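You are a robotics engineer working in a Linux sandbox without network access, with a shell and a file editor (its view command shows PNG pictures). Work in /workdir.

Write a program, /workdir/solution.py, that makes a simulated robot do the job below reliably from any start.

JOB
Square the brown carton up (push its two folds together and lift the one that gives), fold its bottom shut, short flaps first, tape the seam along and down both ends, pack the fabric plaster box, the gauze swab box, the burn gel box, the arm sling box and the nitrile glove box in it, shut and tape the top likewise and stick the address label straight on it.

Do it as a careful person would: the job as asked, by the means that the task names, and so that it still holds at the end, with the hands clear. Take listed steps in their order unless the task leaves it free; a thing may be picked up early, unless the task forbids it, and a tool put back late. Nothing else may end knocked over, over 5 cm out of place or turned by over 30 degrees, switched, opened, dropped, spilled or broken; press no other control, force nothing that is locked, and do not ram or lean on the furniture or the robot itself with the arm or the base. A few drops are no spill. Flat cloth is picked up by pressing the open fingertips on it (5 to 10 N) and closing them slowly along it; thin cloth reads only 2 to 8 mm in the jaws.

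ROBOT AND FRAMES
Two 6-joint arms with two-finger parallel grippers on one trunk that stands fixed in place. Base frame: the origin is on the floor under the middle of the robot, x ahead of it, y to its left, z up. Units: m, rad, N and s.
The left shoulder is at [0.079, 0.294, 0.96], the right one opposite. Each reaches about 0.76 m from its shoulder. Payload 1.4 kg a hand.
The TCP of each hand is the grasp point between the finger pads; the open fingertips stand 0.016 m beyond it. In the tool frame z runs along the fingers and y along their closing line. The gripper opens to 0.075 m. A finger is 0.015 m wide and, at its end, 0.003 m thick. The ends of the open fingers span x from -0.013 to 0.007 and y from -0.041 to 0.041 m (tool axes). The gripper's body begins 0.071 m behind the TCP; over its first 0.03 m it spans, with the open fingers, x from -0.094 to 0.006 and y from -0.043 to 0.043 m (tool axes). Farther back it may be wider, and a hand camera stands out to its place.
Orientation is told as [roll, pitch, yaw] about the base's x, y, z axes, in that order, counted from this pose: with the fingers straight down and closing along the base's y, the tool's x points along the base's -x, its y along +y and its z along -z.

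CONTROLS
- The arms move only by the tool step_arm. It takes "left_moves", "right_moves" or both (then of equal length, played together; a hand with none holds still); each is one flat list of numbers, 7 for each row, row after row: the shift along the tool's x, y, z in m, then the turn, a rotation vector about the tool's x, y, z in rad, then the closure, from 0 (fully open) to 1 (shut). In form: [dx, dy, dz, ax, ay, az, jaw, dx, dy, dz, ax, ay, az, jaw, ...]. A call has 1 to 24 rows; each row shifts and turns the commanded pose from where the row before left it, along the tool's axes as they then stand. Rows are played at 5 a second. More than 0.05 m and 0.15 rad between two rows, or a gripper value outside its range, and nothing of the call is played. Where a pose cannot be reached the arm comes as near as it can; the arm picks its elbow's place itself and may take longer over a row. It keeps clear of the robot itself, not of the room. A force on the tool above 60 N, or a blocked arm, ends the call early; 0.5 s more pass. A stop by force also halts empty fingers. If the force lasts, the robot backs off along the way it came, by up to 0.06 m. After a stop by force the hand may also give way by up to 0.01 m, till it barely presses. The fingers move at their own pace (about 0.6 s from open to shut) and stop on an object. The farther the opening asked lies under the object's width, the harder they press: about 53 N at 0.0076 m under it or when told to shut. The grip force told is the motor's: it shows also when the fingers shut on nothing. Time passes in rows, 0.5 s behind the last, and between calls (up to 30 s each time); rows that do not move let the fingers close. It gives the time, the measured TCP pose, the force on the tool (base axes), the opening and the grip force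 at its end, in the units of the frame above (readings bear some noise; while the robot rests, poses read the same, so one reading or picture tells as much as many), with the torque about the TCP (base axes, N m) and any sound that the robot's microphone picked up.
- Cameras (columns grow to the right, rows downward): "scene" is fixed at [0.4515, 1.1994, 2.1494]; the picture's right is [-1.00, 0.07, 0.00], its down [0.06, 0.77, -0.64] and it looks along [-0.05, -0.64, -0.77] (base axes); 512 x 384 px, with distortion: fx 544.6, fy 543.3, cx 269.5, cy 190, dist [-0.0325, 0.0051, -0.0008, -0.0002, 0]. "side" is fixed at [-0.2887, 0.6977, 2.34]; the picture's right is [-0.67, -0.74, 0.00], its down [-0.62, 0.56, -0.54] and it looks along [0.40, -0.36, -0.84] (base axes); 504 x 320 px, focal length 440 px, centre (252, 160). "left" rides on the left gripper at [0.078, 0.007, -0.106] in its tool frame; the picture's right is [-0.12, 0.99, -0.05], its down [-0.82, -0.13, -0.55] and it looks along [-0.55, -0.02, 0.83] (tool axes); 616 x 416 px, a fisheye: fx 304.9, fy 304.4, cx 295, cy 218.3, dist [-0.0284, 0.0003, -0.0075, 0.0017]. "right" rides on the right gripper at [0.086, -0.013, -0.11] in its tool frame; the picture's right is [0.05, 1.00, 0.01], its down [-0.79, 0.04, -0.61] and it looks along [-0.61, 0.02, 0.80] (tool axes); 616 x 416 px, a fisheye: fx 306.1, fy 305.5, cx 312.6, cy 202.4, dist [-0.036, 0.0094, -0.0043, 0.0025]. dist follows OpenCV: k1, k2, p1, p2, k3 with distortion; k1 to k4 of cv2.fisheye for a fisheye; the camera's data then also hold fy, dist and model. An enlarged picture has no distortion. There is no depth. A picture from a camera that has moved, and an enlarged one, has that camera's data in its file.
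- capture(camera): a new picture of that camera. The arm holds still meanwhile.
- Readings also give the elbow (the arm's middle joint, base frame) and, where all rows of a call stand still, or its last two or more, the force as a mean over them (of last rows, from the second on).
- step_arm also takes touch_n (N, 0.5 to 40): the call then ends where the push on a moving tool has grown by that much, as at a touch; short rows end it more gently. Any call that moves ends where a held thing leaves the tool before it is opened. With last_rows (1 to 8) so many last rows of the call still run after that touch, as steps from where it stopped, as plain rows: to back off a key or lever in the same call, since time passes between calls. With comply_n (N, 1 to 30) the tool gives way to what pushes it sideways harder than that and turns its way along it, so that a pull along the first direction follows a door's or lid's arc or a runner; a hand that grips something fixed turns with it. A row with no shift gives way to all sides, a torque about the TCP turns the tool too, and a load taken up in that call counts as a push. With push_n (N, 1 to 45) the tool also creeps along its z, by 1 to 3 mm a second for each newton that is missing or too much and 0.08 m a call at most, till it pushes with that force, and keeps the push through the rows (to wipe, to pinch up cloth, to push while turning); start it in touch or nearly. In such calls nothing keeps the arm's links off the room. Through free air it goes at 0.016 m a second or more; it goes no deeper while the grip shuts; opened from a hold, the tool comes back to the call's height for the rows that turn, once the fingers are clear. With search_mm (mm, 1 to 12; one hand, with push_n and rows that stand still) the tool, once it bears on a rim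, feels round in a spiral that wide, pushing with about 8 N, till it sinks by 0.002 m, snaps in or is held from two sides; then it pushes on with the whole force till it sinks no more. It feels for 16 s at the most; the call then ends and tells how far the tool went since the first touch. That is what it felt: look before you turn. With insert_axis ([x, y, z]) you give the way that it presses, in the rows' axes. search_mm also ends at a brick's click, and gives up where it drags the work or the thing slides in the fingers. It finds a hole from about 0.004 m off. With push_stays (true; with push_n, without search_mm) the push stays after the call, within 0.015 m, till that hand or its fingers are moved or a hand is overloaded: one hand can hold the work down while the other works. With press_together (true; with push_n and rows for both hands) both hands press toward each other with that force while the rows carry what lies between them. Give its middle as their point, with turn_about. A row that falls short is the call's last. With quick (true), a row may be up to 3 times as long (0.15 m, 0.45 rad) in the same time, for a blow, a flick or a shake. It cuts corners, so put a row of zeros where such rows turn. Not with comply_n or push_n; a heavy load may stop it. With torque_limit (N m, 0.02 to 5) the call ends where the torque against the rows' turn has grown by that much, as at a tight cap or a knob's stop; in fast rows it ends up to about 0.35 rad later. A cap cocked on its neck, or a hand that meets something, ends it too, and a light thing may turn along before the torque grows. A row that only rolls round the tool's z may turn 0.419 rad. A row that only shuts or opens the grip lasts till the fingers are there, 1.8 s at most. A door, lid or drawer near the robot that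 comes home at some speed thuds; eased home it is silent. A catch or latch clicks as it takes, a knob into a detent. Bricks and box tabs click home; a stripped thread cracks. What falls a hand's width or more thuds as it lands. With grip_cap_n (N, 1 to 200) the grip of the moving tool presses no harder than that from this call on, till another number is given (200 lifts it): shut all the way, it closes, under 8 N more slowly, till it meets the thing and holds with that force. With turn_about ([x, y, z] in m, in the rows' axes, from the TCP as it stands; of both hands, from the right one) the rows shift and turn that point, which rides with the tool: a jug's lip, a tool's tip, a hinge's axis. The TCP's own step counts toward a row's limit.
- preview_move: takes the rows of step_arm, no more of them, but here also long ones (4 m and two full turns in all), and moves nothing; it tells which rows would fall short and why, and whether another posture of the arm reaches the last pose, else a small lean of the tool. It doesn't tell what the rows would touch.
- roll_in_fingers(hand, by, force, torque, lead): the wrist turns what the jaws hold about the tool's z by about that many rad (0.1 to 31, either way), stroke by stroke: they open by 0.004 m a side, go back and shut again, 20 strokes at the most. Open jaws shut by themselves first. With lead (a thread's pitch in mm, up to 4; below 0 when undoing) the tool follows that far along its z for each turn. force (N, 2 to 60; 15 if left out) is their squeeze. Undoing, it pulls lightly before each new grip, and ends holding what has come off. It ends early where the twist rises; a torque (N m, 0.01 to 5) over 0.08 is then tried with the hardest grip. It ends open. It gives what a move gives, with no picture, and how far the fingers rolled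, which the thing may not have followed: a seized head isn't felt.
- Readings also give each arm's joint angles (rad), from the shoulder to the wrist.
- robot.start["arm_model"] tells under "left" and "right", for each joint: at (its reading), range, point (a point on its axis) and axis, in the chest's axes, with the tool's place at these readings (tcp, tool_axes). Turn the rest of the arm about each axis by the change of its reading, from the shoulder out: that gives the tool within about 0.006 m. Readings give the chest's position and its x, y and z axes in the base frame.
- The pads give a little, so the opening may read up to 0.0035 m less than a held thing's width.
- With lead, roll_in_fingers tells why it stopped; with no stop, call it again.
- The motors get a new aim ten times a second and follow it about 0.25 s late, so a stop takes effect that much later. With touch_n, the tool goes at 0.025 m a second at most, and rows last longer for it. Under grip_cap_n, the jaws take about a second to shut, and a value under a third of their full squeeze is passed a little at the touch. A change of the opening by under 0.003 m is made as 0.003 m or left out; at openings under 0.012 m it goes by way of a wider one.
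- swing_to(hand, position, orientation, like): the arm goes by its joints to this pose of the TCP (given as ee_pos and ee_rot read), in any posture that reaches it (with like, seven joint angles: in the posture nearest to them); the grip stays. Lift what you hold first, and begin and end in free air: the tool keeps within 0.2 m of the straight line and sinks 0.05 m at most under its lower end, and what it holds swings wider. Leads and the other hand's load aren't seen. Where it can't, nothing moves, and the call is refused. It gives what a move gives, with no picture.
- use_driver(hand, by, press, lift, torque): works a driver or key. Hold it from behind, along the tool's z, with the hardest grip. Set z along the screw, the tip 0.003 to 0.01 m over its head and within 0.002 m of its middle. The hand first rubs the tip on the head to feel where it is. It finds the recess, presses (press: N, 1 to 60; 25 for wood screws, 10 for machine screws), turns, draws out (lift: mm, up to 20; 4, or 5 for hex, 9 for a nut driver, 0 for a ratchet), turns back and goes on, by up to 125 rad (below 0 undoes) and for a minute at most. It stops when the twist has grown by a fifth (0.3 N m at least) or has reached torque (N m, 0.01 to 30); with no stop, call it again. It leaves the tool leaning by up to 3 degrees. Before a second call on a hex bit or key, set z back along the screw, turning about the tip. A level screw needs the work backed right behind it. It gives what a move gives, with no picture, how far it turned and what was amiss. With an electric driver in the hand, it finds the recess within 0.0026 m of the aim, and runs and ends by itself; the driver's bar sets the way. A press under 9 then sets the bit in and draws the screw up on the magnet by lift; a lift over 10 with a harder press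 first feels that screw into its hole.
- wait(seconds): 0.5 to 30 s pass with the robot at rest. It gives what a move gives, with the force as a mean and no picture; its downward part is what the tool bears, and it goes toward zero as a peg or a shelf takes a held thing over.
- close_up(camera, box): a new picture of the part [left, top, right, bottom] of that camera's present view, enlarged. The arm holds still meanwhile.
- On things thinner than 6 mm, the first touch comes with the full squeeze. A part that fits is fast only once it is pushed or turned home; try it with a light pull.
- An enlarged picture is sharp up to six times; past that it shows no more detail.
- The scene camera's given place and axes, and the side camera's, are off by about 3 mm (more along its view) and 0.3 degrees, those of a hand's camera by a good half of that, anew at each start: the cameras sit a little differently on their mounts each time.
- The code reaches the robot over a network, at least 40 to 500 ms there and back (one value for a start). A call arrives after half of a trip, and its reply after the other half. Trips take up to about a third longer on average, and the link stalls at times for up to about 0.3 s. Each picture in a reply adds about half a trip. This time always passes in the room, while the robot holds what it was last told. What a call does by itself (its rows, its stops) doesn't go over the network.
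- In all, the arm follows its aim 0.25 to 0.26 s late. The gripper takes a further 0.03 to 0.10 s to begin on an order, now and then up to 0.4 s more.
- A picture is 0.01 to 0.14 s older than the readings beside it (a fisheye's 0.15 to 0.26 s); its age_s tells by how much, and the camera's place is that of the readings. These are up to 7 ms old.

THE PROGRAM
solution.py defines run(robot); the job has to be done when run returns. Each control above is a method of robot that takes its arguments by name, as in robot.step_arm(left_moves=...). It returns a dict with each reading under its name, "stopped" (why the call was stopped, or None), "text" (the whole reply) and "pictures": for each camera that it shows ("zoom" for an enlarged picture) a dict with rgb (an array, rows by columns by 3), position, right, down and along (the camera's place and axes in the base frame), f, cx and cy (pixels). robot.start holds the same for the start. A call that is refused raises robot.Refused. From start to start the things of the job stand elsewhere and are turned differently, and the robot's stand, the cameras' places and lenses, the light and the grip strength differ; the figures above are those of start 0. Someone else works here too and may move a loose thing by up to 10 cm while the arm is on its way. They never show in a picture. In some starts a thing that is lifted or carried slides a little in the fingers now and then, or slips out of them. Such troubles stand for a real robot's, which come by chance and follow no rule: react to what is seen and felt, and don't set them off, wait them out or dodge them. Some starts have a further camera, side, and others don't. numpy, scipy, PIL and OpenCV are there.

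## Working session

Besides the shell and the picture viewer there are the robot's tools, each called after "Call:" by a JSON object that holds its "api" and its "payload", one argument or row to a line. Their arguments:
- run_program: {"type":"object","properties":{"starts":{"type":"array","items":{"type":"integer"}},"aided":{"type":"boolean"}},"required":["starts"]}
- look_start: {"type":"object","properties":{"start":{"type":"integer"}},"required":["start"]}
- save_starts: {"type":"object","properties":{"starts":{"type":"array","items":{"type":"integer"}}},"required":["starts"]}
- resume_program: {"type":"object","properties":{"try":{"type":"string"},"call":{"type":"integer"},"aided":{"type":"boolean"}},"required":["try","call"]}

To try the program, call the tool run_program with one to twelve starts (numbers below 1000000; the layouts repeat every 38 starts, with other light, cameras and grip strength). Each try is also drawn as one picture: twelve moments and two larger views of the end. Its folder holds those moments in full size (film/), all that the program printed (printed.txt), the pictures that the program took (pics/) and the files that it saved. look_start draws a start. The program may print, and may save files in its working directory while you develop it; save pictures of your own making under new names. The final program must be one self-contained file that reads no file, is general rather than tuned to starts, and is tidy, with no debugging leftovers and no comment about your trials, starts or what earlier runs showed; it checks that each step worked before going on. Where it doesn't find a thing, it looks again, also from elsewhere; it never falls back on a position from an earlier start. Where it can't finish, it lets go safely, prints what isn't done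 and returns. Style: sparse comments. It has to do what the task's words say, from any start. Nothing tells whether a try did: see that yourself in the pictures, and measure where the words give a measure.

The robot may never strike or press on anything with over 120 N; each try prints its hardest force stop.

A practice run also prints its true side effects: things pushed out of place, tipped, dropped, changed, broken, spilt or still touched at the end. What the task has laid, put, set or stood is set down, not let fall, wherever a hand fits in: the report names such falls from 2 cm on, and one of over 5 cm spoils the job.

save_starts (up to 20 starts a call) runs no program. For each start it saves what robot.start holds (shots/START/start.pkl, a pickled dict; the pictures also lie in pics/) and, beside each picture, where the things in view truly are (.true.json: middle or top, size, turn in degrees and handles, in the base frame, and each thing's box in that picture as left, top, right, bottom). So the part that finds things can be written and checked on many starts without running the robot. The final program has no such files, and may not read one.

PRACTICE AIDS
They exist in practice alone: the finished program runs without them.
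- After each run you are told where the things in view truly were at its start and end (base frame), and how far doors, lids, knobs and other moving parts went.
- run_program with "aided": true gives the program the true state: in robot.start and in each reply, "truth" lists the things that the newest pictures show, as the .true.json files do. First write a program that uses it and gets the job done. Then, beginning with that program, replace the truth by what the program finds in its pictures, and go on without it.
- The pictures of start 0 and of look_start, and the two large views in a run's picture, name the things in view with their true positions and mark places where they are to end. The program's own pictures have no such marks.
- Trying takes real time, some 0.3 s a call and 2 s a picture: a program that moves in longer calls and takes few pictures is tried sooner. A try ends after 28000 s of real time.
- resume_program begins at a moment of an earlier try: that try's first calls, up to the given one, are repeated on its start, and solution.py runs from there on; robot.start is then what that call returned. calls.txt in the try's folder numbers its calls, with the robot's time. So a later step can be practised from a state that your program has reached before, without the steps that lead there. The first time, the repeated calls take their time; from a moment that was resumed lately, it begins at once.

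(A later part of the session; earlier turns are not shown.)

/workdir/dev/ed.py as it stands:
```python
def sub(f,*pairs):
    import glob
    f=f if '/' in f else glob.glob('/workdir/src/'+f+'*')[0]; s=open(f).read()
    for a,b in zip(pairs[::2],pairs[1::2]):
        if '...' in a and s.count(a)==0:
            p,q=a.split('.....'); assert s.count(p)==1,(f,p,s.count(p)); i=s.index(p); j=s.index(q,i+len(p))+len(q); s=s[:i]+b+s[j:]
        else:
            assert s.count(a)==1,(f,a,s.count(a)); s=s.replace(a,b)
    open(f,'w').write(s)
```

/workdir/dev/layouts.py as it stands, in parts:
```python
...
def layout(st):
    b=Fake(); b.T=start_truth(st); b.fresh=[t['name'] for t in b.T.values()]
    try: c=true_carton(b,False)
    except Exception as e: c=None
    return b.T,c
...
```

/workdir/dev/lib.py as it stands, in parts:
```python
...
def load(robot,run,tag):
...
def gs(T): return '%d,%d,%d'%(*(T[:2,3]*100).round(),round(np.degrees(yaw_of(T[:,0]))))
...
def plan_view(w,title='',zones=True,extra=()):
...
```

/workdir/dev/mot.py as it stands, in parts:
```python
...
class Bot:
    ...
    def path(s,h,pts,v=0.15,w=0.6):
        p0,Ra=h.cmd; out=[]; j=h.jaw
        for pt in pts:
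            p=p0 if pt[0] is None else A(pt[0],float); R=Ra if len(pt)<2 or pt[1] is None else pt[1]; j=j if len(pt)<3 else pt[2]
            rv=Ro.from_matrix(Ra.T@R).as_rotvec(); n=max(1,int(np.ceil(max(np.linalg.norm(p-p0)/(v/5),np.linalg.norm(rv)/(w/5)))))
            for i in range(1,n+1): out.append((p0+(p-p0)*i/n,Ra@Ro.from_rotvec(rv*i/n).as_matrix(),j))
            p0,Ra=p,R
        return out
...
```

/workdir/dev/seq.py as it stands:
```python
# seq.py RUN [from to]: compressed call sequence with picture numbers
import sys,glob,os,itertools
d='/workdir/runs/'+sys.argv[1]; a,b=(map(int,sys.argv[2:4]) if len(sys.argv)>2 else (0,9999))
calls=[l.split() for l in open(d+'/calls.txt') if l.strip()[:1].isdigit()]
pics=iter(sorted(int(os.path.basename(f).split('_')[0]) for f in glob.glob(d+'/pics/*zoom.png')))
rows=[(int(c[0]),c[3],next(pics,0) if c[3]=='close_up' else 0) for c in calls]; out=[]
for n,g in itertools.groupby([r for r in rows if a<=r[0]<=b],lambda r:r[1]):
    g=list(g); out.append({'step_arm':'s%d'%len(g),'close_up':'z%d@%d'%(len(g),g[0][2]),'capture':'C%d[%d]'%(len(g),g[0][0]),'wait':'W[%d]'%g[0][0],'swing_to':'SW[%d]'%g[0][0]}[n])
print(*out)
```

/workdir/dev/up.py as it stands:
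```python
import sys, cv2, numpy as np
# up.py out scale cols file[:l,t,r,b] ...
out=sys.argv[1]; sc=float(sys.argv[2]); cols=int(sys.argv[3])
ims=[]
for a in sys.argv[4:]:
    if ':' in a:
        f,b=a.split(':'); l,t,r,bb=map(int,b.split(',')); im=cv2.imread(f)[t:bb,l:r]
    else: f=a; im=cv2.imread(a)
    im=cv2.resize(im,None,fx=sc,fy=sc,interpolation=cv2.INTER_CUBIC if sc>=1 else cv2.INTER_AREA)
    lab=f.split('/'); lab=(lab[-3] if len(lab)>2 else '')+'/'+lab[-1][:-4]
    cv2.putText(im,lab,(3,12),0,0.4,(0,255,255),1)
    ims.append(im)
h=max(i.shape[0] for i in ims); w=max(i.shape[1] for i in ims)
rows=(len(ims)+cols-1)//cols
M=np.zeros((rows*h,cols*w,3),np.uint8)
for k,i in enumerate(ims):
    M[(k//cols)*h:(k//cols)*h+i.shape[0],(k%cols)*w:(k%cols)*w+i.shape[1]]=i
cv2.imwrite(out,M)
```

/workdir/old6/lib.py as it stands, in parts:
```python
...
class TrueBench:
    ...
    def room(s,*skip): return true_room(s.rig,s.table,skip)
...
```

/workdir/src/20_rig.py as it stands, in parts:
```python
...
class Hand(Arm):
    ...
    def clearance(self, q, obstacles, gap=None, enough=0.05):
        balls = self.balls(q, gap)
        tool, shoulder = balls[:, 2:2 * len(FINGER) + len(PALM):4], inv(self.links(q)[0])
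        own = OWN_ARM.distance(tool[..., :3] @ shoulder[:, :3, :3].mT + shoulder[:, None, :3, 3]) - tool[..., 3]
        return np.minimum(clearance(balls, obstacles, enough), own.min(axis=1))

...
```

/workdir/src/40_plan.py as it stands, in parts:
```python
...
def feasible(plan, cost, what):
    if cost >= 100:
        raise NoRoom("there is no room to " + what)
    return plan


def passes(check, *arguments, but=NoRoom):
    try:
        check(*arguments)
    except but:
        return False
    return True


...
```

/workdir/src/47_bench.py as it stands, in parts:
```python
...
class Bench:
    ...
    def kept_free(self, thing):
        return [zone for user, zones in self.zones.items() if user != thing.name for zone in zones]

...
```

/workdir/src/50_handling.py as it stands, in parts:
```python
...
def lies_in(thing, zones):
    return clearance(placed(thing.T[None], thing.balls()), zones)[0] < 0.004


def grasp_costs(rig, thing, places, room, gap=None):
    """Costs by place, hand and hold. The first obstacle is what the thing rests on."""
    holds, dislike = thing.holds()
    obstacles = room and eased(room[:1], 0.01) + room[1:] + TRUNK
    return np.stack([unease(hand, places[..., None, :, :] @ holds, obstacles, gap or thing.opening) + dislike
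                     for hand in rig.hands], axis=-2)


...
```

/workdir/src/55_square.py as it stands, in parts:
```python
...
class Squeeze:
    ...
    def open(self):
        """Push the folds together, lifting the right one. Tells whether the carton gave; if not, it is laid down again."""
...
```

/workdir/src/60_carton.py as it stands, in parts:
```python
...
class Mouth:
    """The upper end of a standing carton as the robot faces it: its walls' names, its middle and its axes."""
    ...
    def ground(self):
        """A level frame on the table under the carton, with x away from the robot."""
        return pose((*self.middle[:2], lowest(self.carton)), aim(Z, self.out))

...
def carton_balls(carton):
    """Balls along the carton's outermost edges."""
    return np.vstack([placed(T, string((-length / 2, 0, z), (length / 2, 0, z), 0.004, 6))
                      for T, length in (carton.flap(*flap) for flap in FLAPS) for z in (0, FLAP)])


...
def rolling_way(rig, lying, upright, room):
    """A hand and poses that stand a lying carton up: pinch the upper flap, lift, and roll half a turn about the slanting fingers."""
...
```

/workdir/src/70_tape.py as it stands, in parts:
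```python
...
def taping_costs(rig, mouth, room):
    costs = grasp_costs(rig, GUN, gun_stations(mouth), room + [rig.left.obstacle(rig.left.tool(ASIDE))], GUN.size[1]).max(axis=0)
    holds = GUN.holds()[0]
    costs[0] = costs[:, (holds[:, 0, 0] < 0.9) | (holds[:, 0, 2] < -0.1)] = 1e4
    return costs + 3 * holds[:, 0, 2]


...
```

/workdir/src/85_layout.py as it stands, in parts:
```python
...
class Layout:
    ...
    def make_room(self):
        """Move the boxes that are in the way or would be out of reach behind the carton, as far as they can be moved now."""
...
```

```bash
cd /workdir && cat src/47_bench.py src/35_fit.py
```

```text
# ---------------------------------------------------------------- finding the things

IN_HAND = vec(0.004, 0.004, 0.004, 0.04, 0.04, 0.04)


def corners_of(parts, margin=0.0):
    return np.vstack([replace(part, size=part.size + 2 * margin).corners for part in parts])


class Bench:
    """What is known of the table and the things on it."""

    def __init__(self, rig, views, points):
        self.rig, self.things, self.walls, self.zones, self.packed = rig, {}, [], {}, {}
        self.homes, self.lost, self.label, self.slack = {}, set(), None, 0.0
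        self.area = Block(pose((0.6, 0, 0.8)), vec(1.0, 1.9, 0.8))
        self.table = np.percentile(points[np.all(np.abs(points - (0.45, 0, 0.75)) < (0.3, 0.6, 0.15), axis=1), 2], 25) - 0.015
        flat = Carton(pose(axes=aim(X, -Y)), rad(2))
        flat = self.discover(views, replace(flat, T=shifted(flat.T, -flat.folds_at().mean(axis=0))), 0.9, (0.006, 0.006, 0.006, 0.02))
        self.table = lowest(flat)

        chart = Chart(views, self.area, self.table, TRUNK, 0.02)
        tints = chart.tones[(chart.weights > 0.02) & (norm(chart.points - flat.T[:3, 3]) < 0.3), 1:]
        tint = np.median(tints[tints[:, 1] - tints[:, 0] > 0.12], axis=0)
        self.discover(views, replace(TABLE, colour=Colour(0.85 * tint, 1.3 * tint, 0.04)), 0.6, (0.01, 0.01, 0.001, 0.02))
        self.set_table(self.things.pop(TABLE.name))

        self.discover(views, LEAFLET, 0.8, (0.015, 0.015, 0.001, 0.04))
        self.discover(views, FEEDER, 1.2, (0.006, 0.006, 0.002, 0.08))
        self.discover(views, GUN, np.pi, (0.006, 0.006, 0.002, 0.05))
        for box in BOXES:
            self.discover(views, box, np.pi / 2, (0.005, 0.005, 0.002, 0.1, 0, 0, 0.03))

    def set_table(self, top):
        """The table stands in a corner, with walls behind it and at its right end."""
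        self.area = Block(top.T, top.size + 0.8 * Z)
        self.top = Block(pose((*top.T[:2, 3], self.table - 0.05), top.T[:3, :3]), top.size + 0.1 * Z)
        self.walls = [Block(top.T @ pose(side * (top.size / 2 + 0.05)), 3 - 2.9 * np.abs(side)) for side in (X, -Y)]
        choose_parking(self.rig, self.walls)

    @property
    def carton(self):
        return self.things[Carton.name]

    @property
    def gun(self):
        return self.things[GUN.name]

    @property
    def boxes(self):
        return [thing for thing in self.things.values() if isinstance(thing, Box)]

    def note(self, thing):
        self.things[thing.name] = thing
        return thing

    def others(self, *things):
        left_out = [thing.name for thing in (*things, *(hand.thing for hand in self.rig.hands)) if thing]
        return [block for name, thing in self.things.items() if name not in left_out for block in thing.blocks()]

    def room(self, *things):
        """All obstacles but the given things and those in the hands, the table first."""
        return [self.top, *self.walls, *eased(self.others(*things), self.slack)]

    def kept_free(self, thing):
        return [zone for user, zones in self.zones.items() if user != thing.name for zone in zones]

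    def margin(self, points):
        """How far points are inside the table's edges."""
        return (self.top.size / 2 - np.abs(at(inv(self.top.T), points[..., :3])))[..., :2].min(axis=-1)

    def places(self, yaws, step=0.025):
        """Level frames all over the part of the table that is within reach."""
        spots = np.array(list(product(np.arange(0.22, 0.7, step), np.arange(-0.75, 0.75, step), [self.table])))
        return pose(spots[self.margin(spots) > 0.03, None], turn(Z, yaws)).reshape(-1, 4, 4)

    def fitted(self, views, thing, spread, expected=False):
        """The thing as the pictures show it, and how sure that is: 1 is enough. Where it is expected, its colour counts less."""
        hiders = self.others(thing) + TRUNK
        found, support = fit(views, thing, np.asarray(spread), hiders)
        share = max(found.colour.share(some, found, hiders) for some in [views] + expected * [[view] for view in views])
        if DEBUG: DEBUG(self, views, thing, found, support, share)
        if isinstance(thing, Box) and any(hider.distance(found.T[:3, 3]) < 0.004 or hider.distance(corners_of(found.shape())).min() < -0.008
                                          for hider in hiders):
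            return found, 0.0
        return found, support * np.clip(np.sqrt(share / 0.5) / thing.enough, expected / thing.ample, 1 / thing.needed)

    def likeliest(self, views, guesses, spread, expected=False):
        """The best of the guesses; a near tie goes to the first."""
        fits = [self.fitted(views, guess, spread, expected) for guess in guesses]
        return max(fits, key=lambda pair: pair[1] * (1.05 if pair is fits[0] else 1))

    def candidates(self, views, thing, most_yaw):
        """Where on the table the thing may be, as it now stands but turned by up to so much."""
        thing = resting(thing, pose(axes=thing.T[:3, :3]), self.table)
        corners = corners_of(thing.painted())
        radius, low, high = norm(corners[:, :2]).max(), corners[:, 2].min(), corners[:, 2].max()
        cell = 0.005 if radius < 0.18 else 0.01
        levels = np.linspace(low, high, 3) if high - low > 0.07 else [min(part.corners[:, 2].max() for part in thing.painted())]
        charts = [Chart(views, self.area, level, self.others(thing) + TRUNK, cell) for level in levels]
        for T in search(charts, thing.colour, thing.painted(), np.arange(-most_yaw, most_yaw, 1.5 * cell / radius)):
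            yield replace(thing, T=T @ thing.T)

    def discover(self, views, thing, most_yaw, spread):
        """Find a thing for the first time."""
        for side in (1, -1, 0):
            found, sure = self.likeliest(views, self.candidates(views, thing, most_yaw), spread)
            if sure >= 1 or (sure > 0.7 and self.glance(found)):
                return self.note(replace(found, colour=found.colour.learnt(views, found, self.others(found) + TRUNK)))
            if side and LEAFLET.name in self.things:
                views += self.peek(replace(found, T=pose(at(self.area.T, (0, 0.35 * side, 0.03)))))
        raise Failed("the %s is not to be found" % thing.name)

    def pictures(self, guesses, margin):
        """Enlarged pictures of a thing from the cameras that have the best view of it."""
        points, hiders = edges_of(guesses[0].shape())[:, :3], self.others(guesses[0]) + TRUNK
        corners = np.vstack([corners_of(guess.shape(), margin) for guess in guesses])
        shares = {name: self.rig.camera(name).sees(points, hiders).mean() for name in (*self.rig.fixed, "left", "right")}
        views, total = [], 0.0
        for name in sorted(shares, key=lambda name: -shares[name] - 0.3 * (name in self.rig.fixed)):
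            if shares[name] > 0.25 and total < 1.2:
                views.append(self.rig.look(name, corners))
                total += shares[name]
        return [view for view in views if view]

    def peek(self, thing):
        """Bring an empty hand's camera to where it has a new view of a thing. Returns the whole picture in a list."""
        middle, points, room = thing.T[:3, 3], edges_of(thing.shape())[::3, :3], self.room()
        eyes = middle + np.array([turn(Z, bearing) @ vec(-out, 0, up) for bearing, (out, up)
                                  in product(np.arange(-1.8, 1.81, 0.45), ((0.1, 0.3), (0.22, 0.28), (0.33, 0.26)))])
        cameras = np.array([pose(eye, aim(middle - eye, Z) @ turn(Z, np.arange(12) * np.pi / 6) @ turn(X, -0.3)) for eye in eyes])
        hidden = [np.any([hider.hides(eye, points) for hider in self.others(thing)], axis=0).mean() for eye in eyes]
        plans = []
        for hand in self.rig.hands:
            T = cameras @ inv(hand.mount)
            cost = unease(hand, T, room + TRUNK + [self.rig.other(hand).obstacle()], OPEN_WIDTH, 0.05)
            cost += (20 * vec(*hidden) + 8 * (norm(eyes - hand.lens.T[:3, 3]) < 0.12))[:, None] + 100 * hand.busy
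            plans.append((cost.min(), hand, T.reshape(-1, 4, 4)[cost.argmin()]))
        cost, hand, T = min(plans, key=lambda plan: plan[0])
        if cost >= 100:
            return []
        travel(self.rig, hand, T, room)
        self.rig.grip(hand, OPEN_WIDTH)
        return [self.rig.look(hand.name)]

    def glance(self, *guesses, spread=None, wariness=None):
        """Look at a thing where it should be, without moving. Returns it as it is, or None."""
        spread = guesses[0].spread if spread is None else spread
        views = self.pictures(guesses, 0.01 + 2 * spread[0])
        found, sure = self.likeliest(views, guesses, spread, True)
        if spread[0] > 0.008:
            found, sure = self.fitted(views, found, 0.5 * spread, True)
        return found if sure >= 1 + (found.wariness if wariness is None else wariness) else None

    def seek(self, *guesses, spread=None):
        """Search the table for a thing, if need be from other places."""
        spread = guesses[0].spread if spread is None else spread
        for attempt in range(4):
            if attempt:
                self.peek(guesses[0])
            if attempt == 1:
                guesses += tuple(guesses[0].postures())
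            near = Block(pose(guesses[0].T[:3, 3]), vec(0.45, 0.45 + 0.3 * attempt, 0.1)).corners
            views = [self.rig.look(name, near) for name in self.rig.fixed] + [self.rig.look(hand.name) for hand in self.rig.hands]
            views = [view for view in views if view]
            candidates = [candidate for guess in guesses for candidate in self.candidates(views, guess, guess.half_turn)]
            best, sure = self.likeliest(views, [guesses[0], *candidates], spread)
            wariness = 0.17 if apart(best.T, guesses[0].T)[0] > 0.2 else best.wariness * (attempt < 2)
            found = sure > 0.7 and self.glance(best, spread=spread, wariness=wariness)
            if found:
                return self.note(found)
        raise Failed("the %s is not to be found" % guesses[0].name)

    def find(self, *guesses, spread=None):
        return self.note(self.glance(*guesses, spread=spread) or self.seek(*guesses, spread=spread))

    def confirm(self, thing):
        """Find a thing again just before it is touched."""
        found = self.find(thing)
        if np.any(vec(*apart(found.T, thing.T)) > (0.015, 0.15)):
            raise Moved("the %s is no longer where it was" % thing.name)
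        self.homes.setdefault(thing.name, found.T)
        return found

    def gauge(self, flaps):
        """Measure the angles of some of the carton's flaps."""
        views = self.pictures([self.carton, replace(self.carton, folds={})], 0.015)
        for flap in flaps:
            self.note(self.carton.gauged(flap, views, self.others(Carton) + TRUNK))
        return [self.carton.folds.get(flap, 0.0) for flap in flaps]

    def see_held(self, hand):
        """Check how a thing sits in the fingers; a heavy one may have turned between them. Returns by how much."""
        guesses = [replace(hand.thing, T=hand.T @ pose(axes=turn(Y, angle)) @ inv(hand.hold))
                   for angle in sorted(0.2 * np.arange(-4, 5), key=abs)]
        found = self.glance(guesses[0], spread=IN_HAND, wariness=0.35 * bool(hand.thing.mass))
        if not found and hand.thing.mass:
            found = self.glance(*guesses, spread=2.1 * IN_HAND, wariness=0.35)
        if found:
            hand.hold, hand.held = inv(found.T) @ hand.T, placed(inv(hand.T) @ found.T, found.balls())
        return apart(found.T, guesses[0].T)[1] if found else 0.0

    def review(self):
        """Look how the carton is now, and whether the other loose things are still where they were."""
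        carton, spread = self.carton, doubt(0.014, 0.1, 0.1, 0.1)
        upper = [(name, end) for name, end in FLAPS if end * carton.T[2, 2] > 0.7 and end not in carton.taped]
        self.find(carton, replace(carton, folds={**carton.folds, **dict.fromkeys(upper, 0)}), spread=spread)
        if upper:
            self.gauge(upper)
        while self.lost:
            thing = self.things[self.lost.pop()]
            if not passes(self.seek, thing, but=Failed) and isinstance(thing, Box) and norm((thing.T - carton.T)[:2, 3]) < 0.2:
                self.note(replace(thing, T=pose(carton.T[:3, 3])))
        views = [self.rig.look(name) for name in (*self.rig.fixed, "left", "right")]
        for thing in (self.gun, *self.boxes):
            hiders, points = self.others(thing) + TRUNK, edges_of(thing.painted())[:, :3]
            clear = [view for view in views if view.sees(points, hiders).mean() > 0.7]
            if clear and thing.colour.share(clear, thing, hiders) < 0.2:
                self.find(thing)


# ---------------------------------------------------------------- fitting shapes to pictures

def crossings(view, points, along, reach):
    """Look across a shape's edges: the directions in space, and the offsets and strengths of the picture's edges there."""
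    rays = points - view.T[:3, 3]
    across = unit(np.cross(rays, along))
    step = max(np.median(norm(rays)) / view.f[0], 0.0005)
    offsets = np.arange(-int(reach / step) - 4, int(reach / step) + 5) * step
    lines = view.pixels(points[:, None] + offsets[:, None] * across[:, None])
    tangent = view.pixels(points + step * unit(np.cross(across, rays))) - view.pixels(points)
    profile = view.tones_at(lines[:, :, None] + np.arange(-3, 4)[:, None] * tangent[:, None, None]).mean(axis=2)
    slope = norm((profile[:, 2:] - profile[:, :-2]) * (1, 1.5, 1.5))
    before, here, after = slope[:, :-2], slope[:, 1:-1], slope[:, 2:]
    peak = (here >= before) & (here > after) & view.shows(lines[:, 2:-2])
    places = offsets[2:-2] + step * peak * (after - before) / np.maximum(4 * here - 2 * after - 2 * before, 1e-9)
    strength = peak * here ** 2 / (here ** 2 + 0.05 ** 2 + (0.3 * here.max(axis=1, keepdims=True)) ** 2)
    best = np.argsort(-strength, axis=1)[:, :5]
    return across, np.take_along_axis(places, best, 1), np.take_along_axis(strength, best, 1)


def shown(view, edges):
    """How clearly a picture has an edge at each of these."""
    _, places, strength = crossings(view, *np.split(edges.reshape(-1, 6), 2, axis=1), 0.004)
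    return (strength / (1 + (places / 0.003) ** 4)).max(axis=1).reshape(edges.shape[:-1])


def edges_of(parts):
    return np.vstack([part.edges() for part in parts])


def fit(views, thing, spread, hiders=()):
    """Vary a thing till its edges lie on the pictures'. Returns it and the share of its edges that were found."""
    random, own, support = np.random.default_rng(0), len(spread), 0.0
    x = np.zeros(own + 2 * len(views))
    for scatter in (1, 0.5, 0.15):
        parts = thing.varied(x[:own] * spread).shape()
        edges = edges_of(parts)
        moves = np.stack([edges_of(thing.varied(x[:own] * spread + 0.01 * step).shape()) - edges if step.any() else 0 * edges
                          for step in np.diag(spread)], axis=-1)[:, :3] / 0.01
        wide = np.clip(scatter * np.sqrt(np.mean(norm(moves) ** 2)), 0.0015, 0.015)
        found = []
        for k, view in enumerate(views):
            seen = view.sees(edges[:, :3], [*parts, *hiders])
            if seen.sum() > 5:
                sways = view.sway * skew(edges[seen, :3] - view.T[:3, 3]) @ view.T[:3, :2] @ np.eye(2, 2 * len(views), 2 * k)
                across, places, strength = crossings(view, edges[seen, :3] + sways @ x[own:], edges[seen, 3:], 2.5 * wide)
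                found.append((np.einsum("ni,nij->nj", across, np.dstack([moves[seen], sways])), places, strength))
        if not found:
            return thing, 0.0
        slopes, places, strength = (np.float32(np.vstack(part)) for part in zip(*found))
        steps = np.zeros((int(40 * scatter), len(x)))
        steps[1:, :own] = random.normal(0, scatter, (len(steps) - 1, own))
        for width in np.geomspace(max(0.5 * wide, 0.001), 0.001, 7):
            miss = places - np.float32(steps @ slopes.T)[..., None]
            near = strength / (1 + (miss / np.float32(1.5 * width)) ** 2) ** 2
            weight = 0.2 * near.max(axis=2) / width ** 2
            pull = weight * (near * miss).sum(axis=2) / (near.sum(axis=2) + 1e-9)
            off = x + steps
            steps += np.linalg.solve(slopes.T * weight[:, None] @ slopes + np.eye(len(x)), (pull @ slopes - off)[..., None])[..., 0]
        best = np.argmax(near.max(axis=2).sum(axis=1) - norm(off) ** 2)
        x, support = x + steps[best], near[best].max(axis=1).sum() / (len(slopes) + 5)
    return thing.varied(x[:own] * spread), support


def tones_on(views, thing, hiders):
    """For each of a thing's coloured parts, the tones just inside its visible edges."""
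    out, hiders = [], [*thing.shape(), *hiders]
    for part in thing.painted():
        edges = part.edges()[:, :3]
        out.append(np.vstack([view.tones_at(view.pixels(0.8 * edges + 0.2 * part.T[:3, 3]))[view.sees(edges, hiders)] for view in views]))
    return out


@dataclass(frozen=True)
class Colour:
    """The range of a colour's tints from pale to deep, the least brightness that counts fully, and the tints it was seen in."""
    pale: tuple
    deep: tuple
    within: float = 0.07
    bright: float = 3.7
    seen: tuple = ()

    def distance(self, tones):
        distances = []
        for pale, deep in np.float32([(self.pale, self.deep), *((0.8 * tint, 1.4 * tint) for tint in self.seen)]):
            tint, span = tones[..., 1:] - pale, deep - pale
            distances.append(norm(tint - np.clip(tint @ span / (span @ span + 1e-9), 0, 1)[..., None] * span))
        return np.min(distances, axis=0) / self.within

    def likeness(self, tones):
        return np.exp(-0.5 * self.distance(tones) ** 2) * np.clip(1 + 2 * (tones[..., 0] - self.bright), 0, 1)

    def share(self, views, thing, hiders):
        """How much of a thing shows this colour, judged by its poorer parts."""
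        shares = [self.likeness(tones).mean() for tones in views and tones_on(views, thing, hiders) if len(tones) > 8]
        return np.percentile(shares or [0], 30, method="lower")

    def learnt(self, views, thing, hiders):
        """With the tint that each camera gives to a thing of this colour, which may later lie in the shade."""
        seen = []
        for name in sorted({view.name for view in views}):
            tones = np.vstack([np.zeros(3), *tones_on([view for view in views if view.name == name], thing, hiders)])
            usual = np.median(tones[np.argsort(self.distance(tones))[:1 + int(0.4 * len(tones))]], axis=0)
            if len(tones) > 30 and self.distance(usual) < 3:
                seen.append(usual[1:])
        return replace(self, seen=tuple(seen), bright=min(self.bright, 4.5))


class Chart:
    """What the views show on a level plane through an area, as maps of tones and of the edges that they agree on."""

    def __init__(self, views, area, height, hiders=(), cell=0.005):
        xs, ys = (np.arange(own.min(), own.max(), cell) for own in area.corners.T[:2])
        self.cell, self.points = cell, np.stack(np.meshgrid(xs, ys, height), axis=-1)[:, :, 0]
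        self.inside = area.distance(self.points) <= 0
        self.tones = np.array([view.tones_at(view.pixels(self.points)) for view in views])
        self.weights = np.float32([view.sees(self.points, hiders) * (unit(view.T[:3, 3] - self.points)[..., 2] ** 2 + 0.1)
                                   for view in views])
        self.weights /= self.weights.sum(axis=0) + 0.02
        by_y, by_x = np.gradient(self.tones * np.float32((1, 1.5, 1.5)), axis=(1, 2))
        slopes = np.sum((by_x + 1j * by_y) / (np.hypot(by_x, by_y) + 0.05) * self.weights[..., None], axis=0)
        self.edges = np.sum(slopes ** 2, axis=-1) / (np.sum(np.abs(slopes) ** 2, axis=-1) + 0.15)

    def matches(self, colour, parts, yaws, rim):
        """For each yaw and place, how well a shape's section stands out in its colour and by its outline."""
        likeness = np.sum((colour.likeness(self.tones) - 0.25) * self.weights, axis=0)
        cells = int((max(norm(part.corners[:, :2]).max() for part in parts) + rim) / self.cell)
        steps = np.arange(-cells, cells + 1) * self.cell
        around = np.stack(np.meshgrid(steps, steps, self.points[0, 0, 2]), axis=-1)[:, :, 0]
        out = []
        for yaw in yaws:
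            far = np.min([part.distance(around @ turn(Z, yaw)) for part in parts], axis=0) / self.cell
            inner, outer = far < 0.5, (far > 1) & (far < rim / self.cell)
            by_y, by_x = np.gradient(far)
            outline = (by_x + 1j * by_y) ** 2 * (np.abs(far) < 1)
            outline /= np.abs(outline).sum() + 1
            pairs = ((likeness, inner / (inner.sum() + 1) - 0.7 * outer / (outer.sum() + 1)),
                     (self.edges.real, outline.real), (self.edges.imag, outline.imag))
            out.append(sum(cv2.filter2D(np.float32(shown), -1, np.float32(wanted), borderType=cv2.BORDER_CONSTANT)
                           for shown, wanted in pairs))
        return np.where(self.inside, out, -1)


def search(charts, colour, parts, yaws):
    """The likeliest level shifts and turns that bring a shape, built over the origin, to where the charts show it."""
    cell, points = charts[0].cell, charts[0].points
    scores = np.mean([chart.matches(colour, parts, yaws, 4 * cell) for chart in charts], axis=0)
    for _ in range(3):
        k, *place = np.unravel_index(scores.argmax(), scores.shape)
        yield pose(points[tuple(place)] * (1, 1, 0), turn(Z, yaws[k]))
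        scores[:, norm(points - points[tuple(place)]) < 4 * cell] = -1
```

```bash
cd /workdir && dev/tru 154_start474 468 486 | cut -c1-250; python3 dev/up.py view/a.png 1 3 runs/154_start474/s_517_scene.png runs/154_start474/s_557_scene.png runs/154_start474/s_738_scene.png; ls runs/154_start474/fit | tail -30 | tr '\n' ' '; python3 dev/seq.py 154_start474 468 512 | cut -c1-1500
```

```text
468 travel:149 sh=89 bb=90 fb=90 lb=89 rb=89 mid [398 76 825] yaw 44 tilt 90 |r[-1 -76 106][-1 -98 49] F[0.3 -2.9 0.5]
471 travel:149 sh=89 bb=90 fb=90 lb=89 rb=89 mid [398 76 825] yaw 44 tilt 90 |r[-4 -95 125][-4 -115 69] F[0.2 -1.3 0.5]
472 reach:181 sh=89 bb=90 fb=90 lb=89 rb=89 mid [398 76 825] yaw 44 tilt 90 |r[6 -27 99][5 -47 43] F[0.3 -0.7 1.1]
473 reach:182 sh=89 bb=90 fb=90 lb=89 rb=89 mid [398 76 825] yaw 44 tilt 90 |r[6 -25 94][5 -47 38] F[0.1 0.1 -0.1]
474 reach:182 sh=89 bb=90 fb=90 lb=89 rb=89 mid [398 76 825] yaw 44 tilt 90 |r[4 -24 100][4 -45 44] F[0.1 -1.9 0.4]
475 stand_up:188 sh=89 bb=90 fb=90 lb=89 rb=89 mid [401 79 834] yaw 44 tilt 85 |r[4 -33 88][4 -37 75] F[0. -0.9 0.1]
476 pinch_card:200 sh=89 bb=90 fb=90 lb=89 rb=89 bt=-7 mid [400 79 839] yaw 44 tilt 81 |r[5 -29 92][5 -30 89] F[0.1 -0.3 1.4]
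478 stand_up:190 sh=89 bb=90 fb=90 lb=89 rb=89 bt=6 mid [497 -39 925] yaw 45 tilt 30 |r[0 -84 1][0 -81 1] F[-0.9 -1.5 7.3]
479 set_down:74 sh=89 bb=90 fb=90 lb=89 rb=89 mid [506 -36 922] yaw 44 tilt 20 |r[2 -86 14][2 -83 15] F[-0.1 -0. 2.6]
480 stand_up:193 sh=89 bb=90 fb=90 lb=89 rb=89 mid [488 -29 896] yaw 43 tilt 16 |r[-18 -101 31][-17 -54 45] F[-0.1 -0.1 2.3]
481 stand_up:193 sh=89 bb=90 fb=90 lb=89 rb=89 mid [488 -29 897] yaw 43 tilt 16 |r[-18 -101 31][-17 -54 45] F[-0.1 -0.1 2.3]
482 withdraw:187 sh=89 bb=90 fb=90 lb=89 rb=89 mid [445 -26 891] yaw 49 tilt 16 |r[-37 -101 48][-41 -53 60] F[0.4 -0.2 0.8]
483 travel:149 sh=89 bb=90 fb=90 lb=89 rb=89 mid [423 -31 885] yaw 22 tilt 25 |r[-298 -376 133][-260 -400 111] F[0.8 0.7 0.9]
565.jpg 565.pkl 579.jpg 579.pkl 590.jpg 590.pkl 607.jpg 607.pkl 621.jpg 621.pkl 632.jpg 632.pkl 642.jpg 642.pkl 649.jpg 649.pkl 655.jpg 655.pkl 664.jpg 664.pkl 668.jpg 668.pkl 675.jpg 675.pkl 70.jpg 70.pkl 709.jpg 709.pkl 84.jpg 84.pkl s1 z2@520 s13 z4@536 C2[488] s3 C1[493] z2@546 C2[496] s4 C1[502] z2@556 C2[505] z2@560 s3 C1[512]
```

View /workdir/view/a.png

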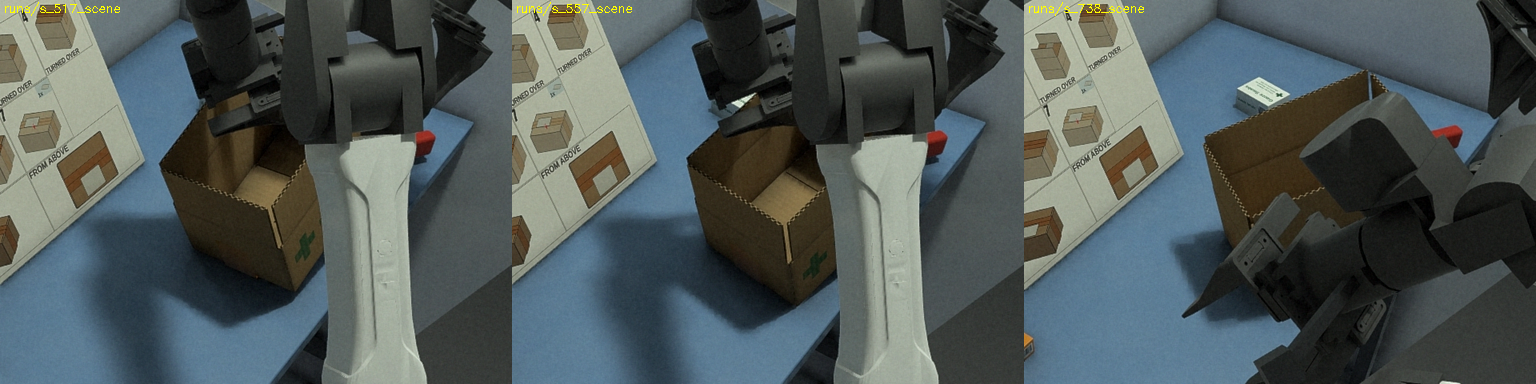

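```bash
cd /workdir; grep -v " SQ " runs/154_start474/log.txt | sed -n '1,/== 8/p' | cut -c1-200 | grep -i "tape gu\|==\|TEXT\|TROUB\|layout\|SOUND"; ls runs/154_start474/pics | awk -F_ '$1>515 && $1<560' | grep png | tr '\n' ' '; cat src/50_handling.py | sed -n 1,150p
```

```text
layout 43,8,45 44,8,70 48,-5,45 48,-5,55 67,-30,15
== 0 make room call 66 t=75 real 233 cpu 48
== 1 lay the tape gun ready call 97 t=150 real 320 cpu 54
104 SEE tape gu confirm:181<take:48 sisc 64/98 d -1,2,0/-1 ERR [-4  3  0]/0 tilt0
116 SEE tape gu see_held:198<lay:80 si 66/77 d -9,-1,0/-1 ERR [-3  5  1]/0 tilt0
== 2 square the carton call 128 t=203 real 384 cpu 55
== 3 make room call 175 t=295 real 493 cpu 59
== 4 stand the carton up call 175 t=295 real 493 cpu 59
== 5 fold the bottom's short flaps call 199 t=348 real 561 cpu 61
== 6 fold the bottom's long flaps call 236 t=425 real 639 cpu 65
== 7 tape the bottom call 291 t=530 real 809 cpu 68
297 SEE tape gu confirm:181<take:48 sisc 67/73 d 0,1,0/0 ERR [-5  5  0]/0 tilt0
306 MISS tape gu see_held:198<lay:80  0/0 d 0,0,0/0 
306 MISS tape gu see_held:200<lay:80  0/0 d 0,0,0/0 
323 SEE tape gu confirm:181<take:48 siri 57/72 d 3,5,0/0 ERR [-4  1  0]/0 tilt0
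339 SEE tape gu see_held:198<lay_strip:186 si 40/66 d -3,-1,-1/0 ERR [-2  3 -2]/22 tilt91
421 SOUND snap
429 MISS tape gu see_held:198<lay:80  0/0 d 0,0,0/0 
429 MISS tape gu see_held:200<lay:80  0/0 d 0,0,0/0 
== 8 make room call 441 t=790 real 1219 cpu 78
520_zoom.png 521_zoom.png 536_zoom.png 537_zoom.png 538_zoom.png 539_zoom.png 540_left.png 541_right.png 545_right.png 546_zoom.png 547_zoom.png 548_left.png 549_right.png 555_left.png 556_zoom.png 557_zoom.png 558_left.png 559_right.png 

# ---------------------------------------------------------------- taking and laying

HANDY = 14.0


def least(costs):
    return np.unravel_index(costs.argmin(), costs.shape)


def lies_in(thing, zones):
    return clearance(placed(thing.T[None], thing.balls()), zones)[0] < 0.004


def grasp_costs(rig, thing, places, room, gap=None):
    """Costs by place, hand and hold. The first obstacle is what the thing rests on."""
    holds, dislike = thing.holds()
    obstacles = room and eased(room[:1], 0.01) + room[1:] + TRUNK
    return np.stack([unease(hand, places[..., None, :, :] @ holds, obstacles, gap or thing.opening) + dislike
                     for hand in rig.hands], axis=-2)


def find_place(rig, bench, thing, first, then, room, shunned=()):
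    """Where to lay a thing, given what each grasp costs before and after. Returns the place, the grasp and the cost."""
    places = bench.places(np.arange(-thing.half_turn, thing.half_turn, np.pi / 12)) @ pose((thing.T[2, 3] - bench.table) * Z)
    balls = placed(places, thing.balls())
    clear = clearance(balls, room[1:], 0.04)
    margin = bench.margin(balls[:, balls[0, :, 2] - balls[0, :, 3] < bench.table + 0.005]).min(axis=1)
    cost = 4 * (1 - clear / 0.04) ** 2 + 3 * norm((places - thing.T)[:, :3, 3]) + 3 * (margin < 0.03)
    cost += 80 * np.maximum(0.27 - places[:, 0, 3], 0) + sum(2.0 * (clearance(balls, other.blocks()) < 0.02) for other in shunned)
    fit_ones = (clear > 0.012) & (bench.margin(places[:, :3, 3]) > 0.04) & (margin > 0)
    if not fit_ones.any():
        return thing.T, None, np.inf
    places, cost = places[fit_ones], cost[fit_ones]
    for obstacles, most, chance in (([], 300, 3), (room, 1, 0)):
        grasps = grasp_costs(rig, thing, places, obstacles)
        total = cost + (grasps + first).min(axis=(1, 2)) + (grasps + then).min(axis=(1, 2))
        keep = np.argsort(total + chance * np.random.default_rng(0).random(len(total)))[:most]
        places, cost = places[keep], cost[keep]
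    return places[0], least(grasps[keep[0]] + first), total.min()


def take(rig, bench, thing, grasp):
    hand, hold = rig.hands[grasp[0]], thing.holds()[0][grasp[1]]
    make_way(rig, rig.other(hand), bench.room())
    hover(rig, hand, thing.T @ hold, bench.room(), thing.opening, way=Z)
    thing = bench.confirm(thing)
    way = hover(rig, hand, thing.T @ hold, bench.room(), thing.opening, way=Z)
    for part in (way[:-2], way[-2:]):
        rig.go(hand, *part, speed=0.07)
        rig.settle(hand, 0.002)
    gap = rig.grip(hand, 0) if thing.mass else rig.grip_gently(hand, thing.size[1])
    if abs(gap + 0.001 - thing.size[1]) > 0.006:
        bench.lost.add(thing.name)
        raise Failed("the %s was not gripped" % thing.name)
    hand.carry(thing, hold)
    rig.go(hand, shifted(hand.goal.T, 0.015 * Z), speed=0.04)
    withdraw(rig, hand, bench.room(), way=Z)
    if thing.mass:
        rig.go(hand, shifted(hand.goal.T, 0.015 * Z), speed=0.05, rest=2)
        hand.load = (np.clip(hand.weigh(hand.load[1]), 0.6 * thing.mass, 1.5 * thing.mass), hand.load[1])
    return hand


def set_down(rig, hand, most):
    """Lower what the hand holds till it bears, and ease the pressure."""
    start, free = hand.goal.T, np.clip(hand.miss[2], -0.004, 0.002)
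    for down in np.arange(0.004, most + 0.001, 0.004):
        if hand.miss[2] < free - 0.005:
            break
        rig.go(hand, shifted(start, -down * Z), speed=0.02)
    hand.carry()
    rig.go(hand, shifted(hand.goal.T, -hand.miss), speed=0.04, rest=2)


def lay(rig, bench, hand, place):
    thing, room = replace(hand.thing, T=place), bench.room()
    hover(rig, hand, place @ hand.hold, room, way=Z)
    bench.see_held(hand)
    reach(rig, hand, shifted(place, 0.005 * Z) @ hand.hold, room, way=Z)
    if hand.miss[2] < -0.032:
        raise Failed("something keeps the %s from its place" % thing.name)
    set_down(rig, hand, 0.02)
    bench.note(thing)
    rig.grip(hand, min(hand.gap + (0.03 if thing.mass else 0.011), OPEN_WIDTH))
    withdraw(rig, hand, bench.room(), way=Z)


def shove(rig, bench, thing, spot, step, down, lean, outcome=None):
    """Set shut fingertips on a spot, pressing down with a force, and take the thing a step along the table."""
    moved, room = replace(thing, T=shifted(thing.T, step) if outcome is None else outcome), bench.room(thing)
    stations = [(touching(place, clinging(lean)), eased(room[:1] + state.blocks(), 0.008) + room[1:] + eased(TRUNK, -0.012))
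                for place, state in ((spot, thing), (spot + step, moved))]
    way, cost, hand = min(((*best_way(hand, stations, 0, steady=20), hand) for hand in rig.hands), key=lambda plan: plan[1])
    start, end = feasible(way, cost, "reach the " + thing.name)
    make_way(rig, rig.other(hand), bench.room())
    reach(rig, hand, shifted(start, 0.025 * Z), bench.room(), 0, way=Z)
    bench.confirm(thing)
    rig.go(hand, start, Aim(start, 0, -down * Z), Aim(end, 0, down * (unit(step) / 2 - Z)), shifted(end, 0.004 * Z), speed=0.04)
    bench.note(moved)
    withdraw(rig, hand, bench.room(), way=Z)
    return bench.seek(moved)


def draw_nearer(rig, bench, thing):
    """Slide a thing to where it is reached more easily, hooking over its far edge or else pressing on its top."""
    way = min(((hand.base - thing.top) * (1, 1, 0) for hand in rig.hands), key=norm)
    steps = turn(Z, vec(0, 0.4, -0.4, 0.8, -0.8)) @ unit(way if norm(way) > 0.33 else X) * vec(0.1, 0.07, 0.04)[:, None, None]
    steps = steps.reshape(-1, 3)
    swept = np.concatenate([placed(shifted(thing.T, share * steps), thing.balls()) for share in (0.5, 1)], axis=1)

    def costs():
        clear = clearance(swept, bench.others(thing) + [bench.gun.finger_room] * isinstance(thing, Box), 0.02)
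        taking = grasp_costs(rig, thing, shifted(thing.T, steps), bench.room(thing)).min(axis=(1, 2))
        return np.minimum(taking, 10) + 200 * (0.02 - clear) + 20 * (clear < 0) + 20 * norm(steps - steps[0])

    lane = [Cluster(swept[0] + (0, 0, 0, 0.025))]
    for other in bench.boxes:
        if other.name != thing.name and lies_in(other, lane) and costs().min() >= 10:
            passes(relay, rig, bench, other, (0, bench.kept_free(other) + lane + [bench.gun.finger_room]))
    step = steps[costs().argmin()]
    far_edge = 0.5 / np.max(np.abs(unit(step) @ thing.T[:3, :3]) / thing.size)
    for back, lean in [(far_edge + 0.01, 1.15)] * isinstance(thing, Box) + [(0.22 * thing.size[1], 0.7), (0, 0.7), (0, 1.15)]:
        if passes(shove, rig, bench, thing, thing.top - back * unit(step), step, 4 + 14 * thing.mass, lean):
            return
    raise NoRoom("the %s is out of reach" % thing.name)


def bring_within_reach(rig, bench):
    for _ in range(3):
        for box in bench.boxes:
            if grasp_costs(rig, box, box.T, [bench.top]).min() > 100:
                passes(draw_nearer, rig, bench, box)


def relay(rig, bench, thing, *options):
    """Lay a thing on a free place. Each option tells the next grasp's costs and what else to avoid; the first that can be had counts."""
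    first = grasp_costs(rig, thing, thing.T, bench.room(thing))
    for then, avoided in options:
        place, grasp, cost = find_place(rig, bench, thing, first, then, bench.room(thing) + avoided)
        if cost < 100:
            return lay(rig, bench, take(rig, bench, thing, grasp), place)
    raise NoRoom("there is no room to move the " + thing.name)


def free_up(rig, bench, thing):
    """Move a neighbour that keeps the hands from a thing, or else draw the thing out."""
    for other in (*bench.boxes, bench.gun):
        costs = grasp_costs(rig, thing, thing.T, bench.room(thing, other))
```

View /workdir/runs/154_start474/film.png

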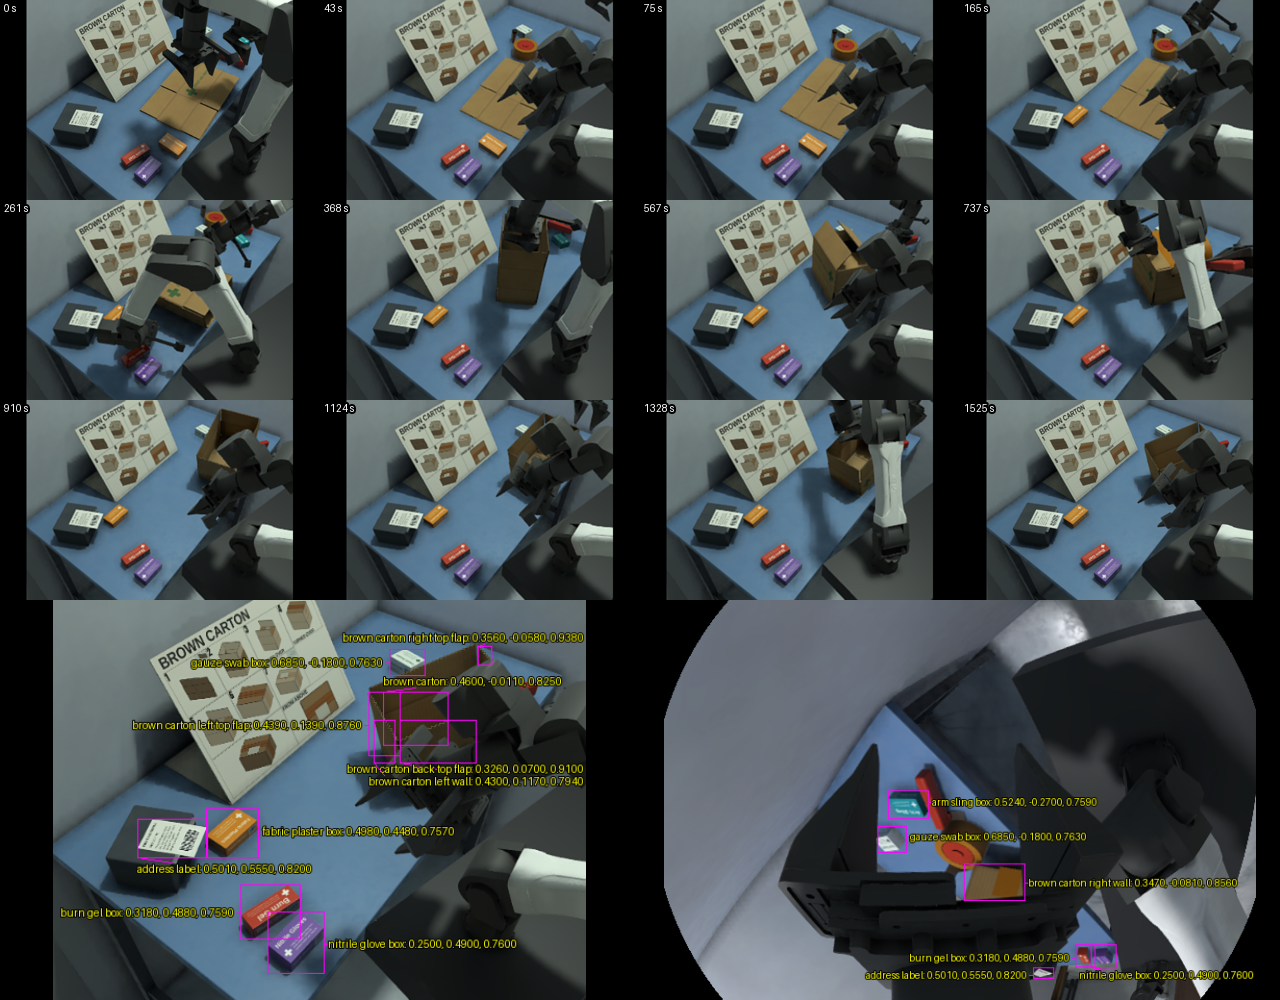

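```bash
cd /workdir; grep -n "ck_" dev/main.py | cut -c1-250; grep -n "TAPING_GRASPS\|FOR_TAPING" src/*.py | cut -c1-200; cat > dev/t3.py <<'E'
from lib import *
for k in (7,8):
    d=pickle.load(open(f'/workdir/runs/154_start474/ck_{k}.pkl','rb'))
    print(type(d),[type(x).__name__ for x in d])
    rig=[x for x in d if type(x).__name__=='Rig'][0]; w=[x for x in d if 'Bench' in type(x).__name__][0]; lay_=[x for x in d if type(x).__name__=='Layout'][0]
    g=w.gun; print(k,'gun',gs(g.T),g.T[:3,3].round(3),'rest',gs(lay_.rest),lay_.rest[:3,3].round(3),'in zone',lies_in(g,w.kept_free(g)))
    for T in (g.T,lay_.rest):
        c=grasp_costs(rig,g,T,w.room(g)); print('  grasp min',c.min().round(1),'taping',(c+TAPING_GRASPS).min().round(1), (c+TAPING_GRASPS)[1][(TAPING_GRASPS[1]<100)].round(1))
    if k==7:
        tc=taping_costs(rig,Mouth(w.carton),w.room(Carton,GUN)); print('  tc',tc[1][TAPING_GRASPS[1]<100].round(1),tc.min().round(1), 'total',(tc+grasp_costs(rig,g,g.T,w.room(g))).min().round(1), gs(Mouth(w.carton).ground()))
    cv2.imwrite(f'/workdir/view/p{k}.png',plan_view(w,k))
E
dev/py t3.py; python3 dev/up.py view/a.png 1.5 2 view/p7.png view/p8.png
```

```text
src/45_things.py:239:FOR_TAPING = [0, 4]
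src/45_things.py:240:TAPING_GRASPS = np.full((2, 14), 25.0)
src/45_things.py:241:TAPING_GRASPS[1, FOR_TAPING] = 1, 0
src/70_tape.py:217:        put_back(rig, bench, rig.right, TAPING_GRASPS)
src/85_layout.py:41:            T = grounds[:, None] @ np.array([*stations, askew @ stations[5]]) @ GUN.holds()[0][FOR_TAPING, None, None]
src/85_layout.py:102:        place, _, cost = find_place(rig, bench, gun, first, TAPING_GRASPS, bench.room(GUN, *loose) + bench.kept_free(gun), loose)
<class 'tuple'> ['Rig', 'Bench', 'Layout']
7 gun 67,-30,15 [ 0.67  -0.3    0.774] rest 67,-30,15 [ 0.67  -0.3    0.774] in zone False
  grasp min 0.5 taping 25.5 [10001.  10025.  10025.1    25.5 10000.1 10025.1 10025.5 10025.5 10025.5    25.6 10026.2    26.2 10026.2 10026.2]
  grasp min 0.5 taping 25.5 [10001.  10025.  10025.1    25.5 10000.1 10025.1 10025.5 10025.5 10025.5    25.6 10026.2    26.2 10026.2 10026.2]
  tc [    1.3 10000.6 10001.1 10001.      0.4 10000.1  9999.6  9999.6 10001.6 10001.6 10002.  10002.   9999.   9999. ] 0.4 total 10000.5 44,8,70
<class 'tuple'> ['Rig', 'Bench', 'Layout']
8 gun 42,-20,75 [ 0.423 -0.195  0.774] rest 67,-30,15 [ 0.67  -0.3    0.774] in zone True
  grasp min 0.1 taping 0.5 [    1.4    25.1    25.4    25.2     0.5    25.2    26.3    25.6    25.7    25.6    27.8    26.4 10026.2    26.3]
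  grasp min 0.5 taping 25.5 [10001.  10025.  10025.1    25.5 10000.1 10025.1 10025.5 10025.5 10025.5    25.6 10026.2    26.2 10026.2 10026.2]
```

```bash
cd /workdir && cat > /tmp/e.py <<'E'
import sys; sys.path.insert(0,'/workdir/dev')
from ed import sub
sub('85','''    def return_gun(self):
''','''    def make_room_to_turn(self):
        self.make_room()
        if lies_in(self.bench.gun, self.bench.kept_free(GUN)):
            passes(self.ready_gun)

    def return_gun(self):
''')
sub('90','''("make room", layout.make_room), ("turn the carton over"''','''("make room", layout.make_room_to_turn), ("turn the carton over"''')
sub('60','''    best = (None, np.inf)
    for hand, slant, flip''','''    best = feasible((None, np.inf), 100 * (clearance(carton_balls(upright)[None], room[1:])[0] < -0.004), "stand the carton there")
    for hand, slant, flip''')
E
python3 /tmp/e.py
dev/build.sh; cat dev/build.sh; grep -n "def main" -A40 dev/main.py | cut -c1-220
```

```text
  3107  19080 157946 solution.py
#!/bin/sh
cd /workdir; cat src/[0-9]*.py | grep -v 'if DEBUG' > solution.py; python3 -m py_compile solution.py; wc solution.py
39:def main(robot,resume=None,upto=99,review=False):
40-    t0=time.time(); words='survey'; k0=0
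41-    try:
42-        if resume: k0=resume[1]; b,w,lay=load(robot,resume[0],str(k0))
43-        else:
44-            b=Rig(robot); views,P=survey(b); b.save('cal'); pickle.dump(([lean(v) for v in views],P),open('views.pkl','wb')); w=Bench(b,views,P); del views; LAST.clear()
45-        if review:
46-            for h in b.hands: h.read(robot.start); h.halt(h.gap); b.swing(h,h.park)
47-            w.review()
48-        if k0==0: persist(b,w,lambda:bring_within_reach(b,w)); lay=Layout(b,w)
49-        say('layout',*[gs(T) for T in (lay.folding[-1],lay.taping[-1],lay.folding[1],lay.taping[1],lay.rest)])
50-        for k,(words,step) in list(enumerate(steps_of(b,w,lay)))[k0:]:
51-            b.save(str(k),w,lay); say('== %d %s call %d t=%d real %d cpu %d'%(k,words,b.n,b.t,time.time()-t0,time.process_time()),*NOTES); NOTES.clear()
52-            if k>=upto: break
53-            persist(b,w,step)
54-        import resource; print('DONE',b.n,'calls',round(time.time()-t0),'s',resource.getrusage(0).ru_maxrss>>10,'MB')
55-    except Failed as e: print('FAILED',words,b.n,e,where(e)); say('FAILED',e,where(e),tried(),*NOTES)
56-_move=Rig.move
57-SQ={}
58-def move(s,ways,*a,**k):
59-    r=_move(s,ways,*a,**k); f=sys._getframe(1); q=f.f_locals.get('self')
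60-    if isinstance(q,Squeeze) and len(ways)==2:
61-        name=f.f_back.f_code.co_name if f.f_code.co_name=='move' else f.f_code.co_name
62-        tip_corner=q.points.get; P=[at(h.T,tip_corner(h)) for h in s.hands]
63-        if name=='plant': SQ['z']=[p[2] for p in P]
64-        F=q.stages[0].folds_at(); ac=np.cross(Z,q.along)
65-        say(s.n,'SQ',name,*['%s gap %.1f h %.1f ac %.0f F %.1f,%.1f |'%(h.name[0],1e3*h.side*(f_-p)@q.along,1e3*(p[2]-z+2*TIP_THICKNESS*-h.side*q.axes[h][0][2,1]),1e3*(p-f_)@ac,h.felt(tip_corner(h))@q.along,h.felt(tip
66-    return r
67-Rig.move=move
```

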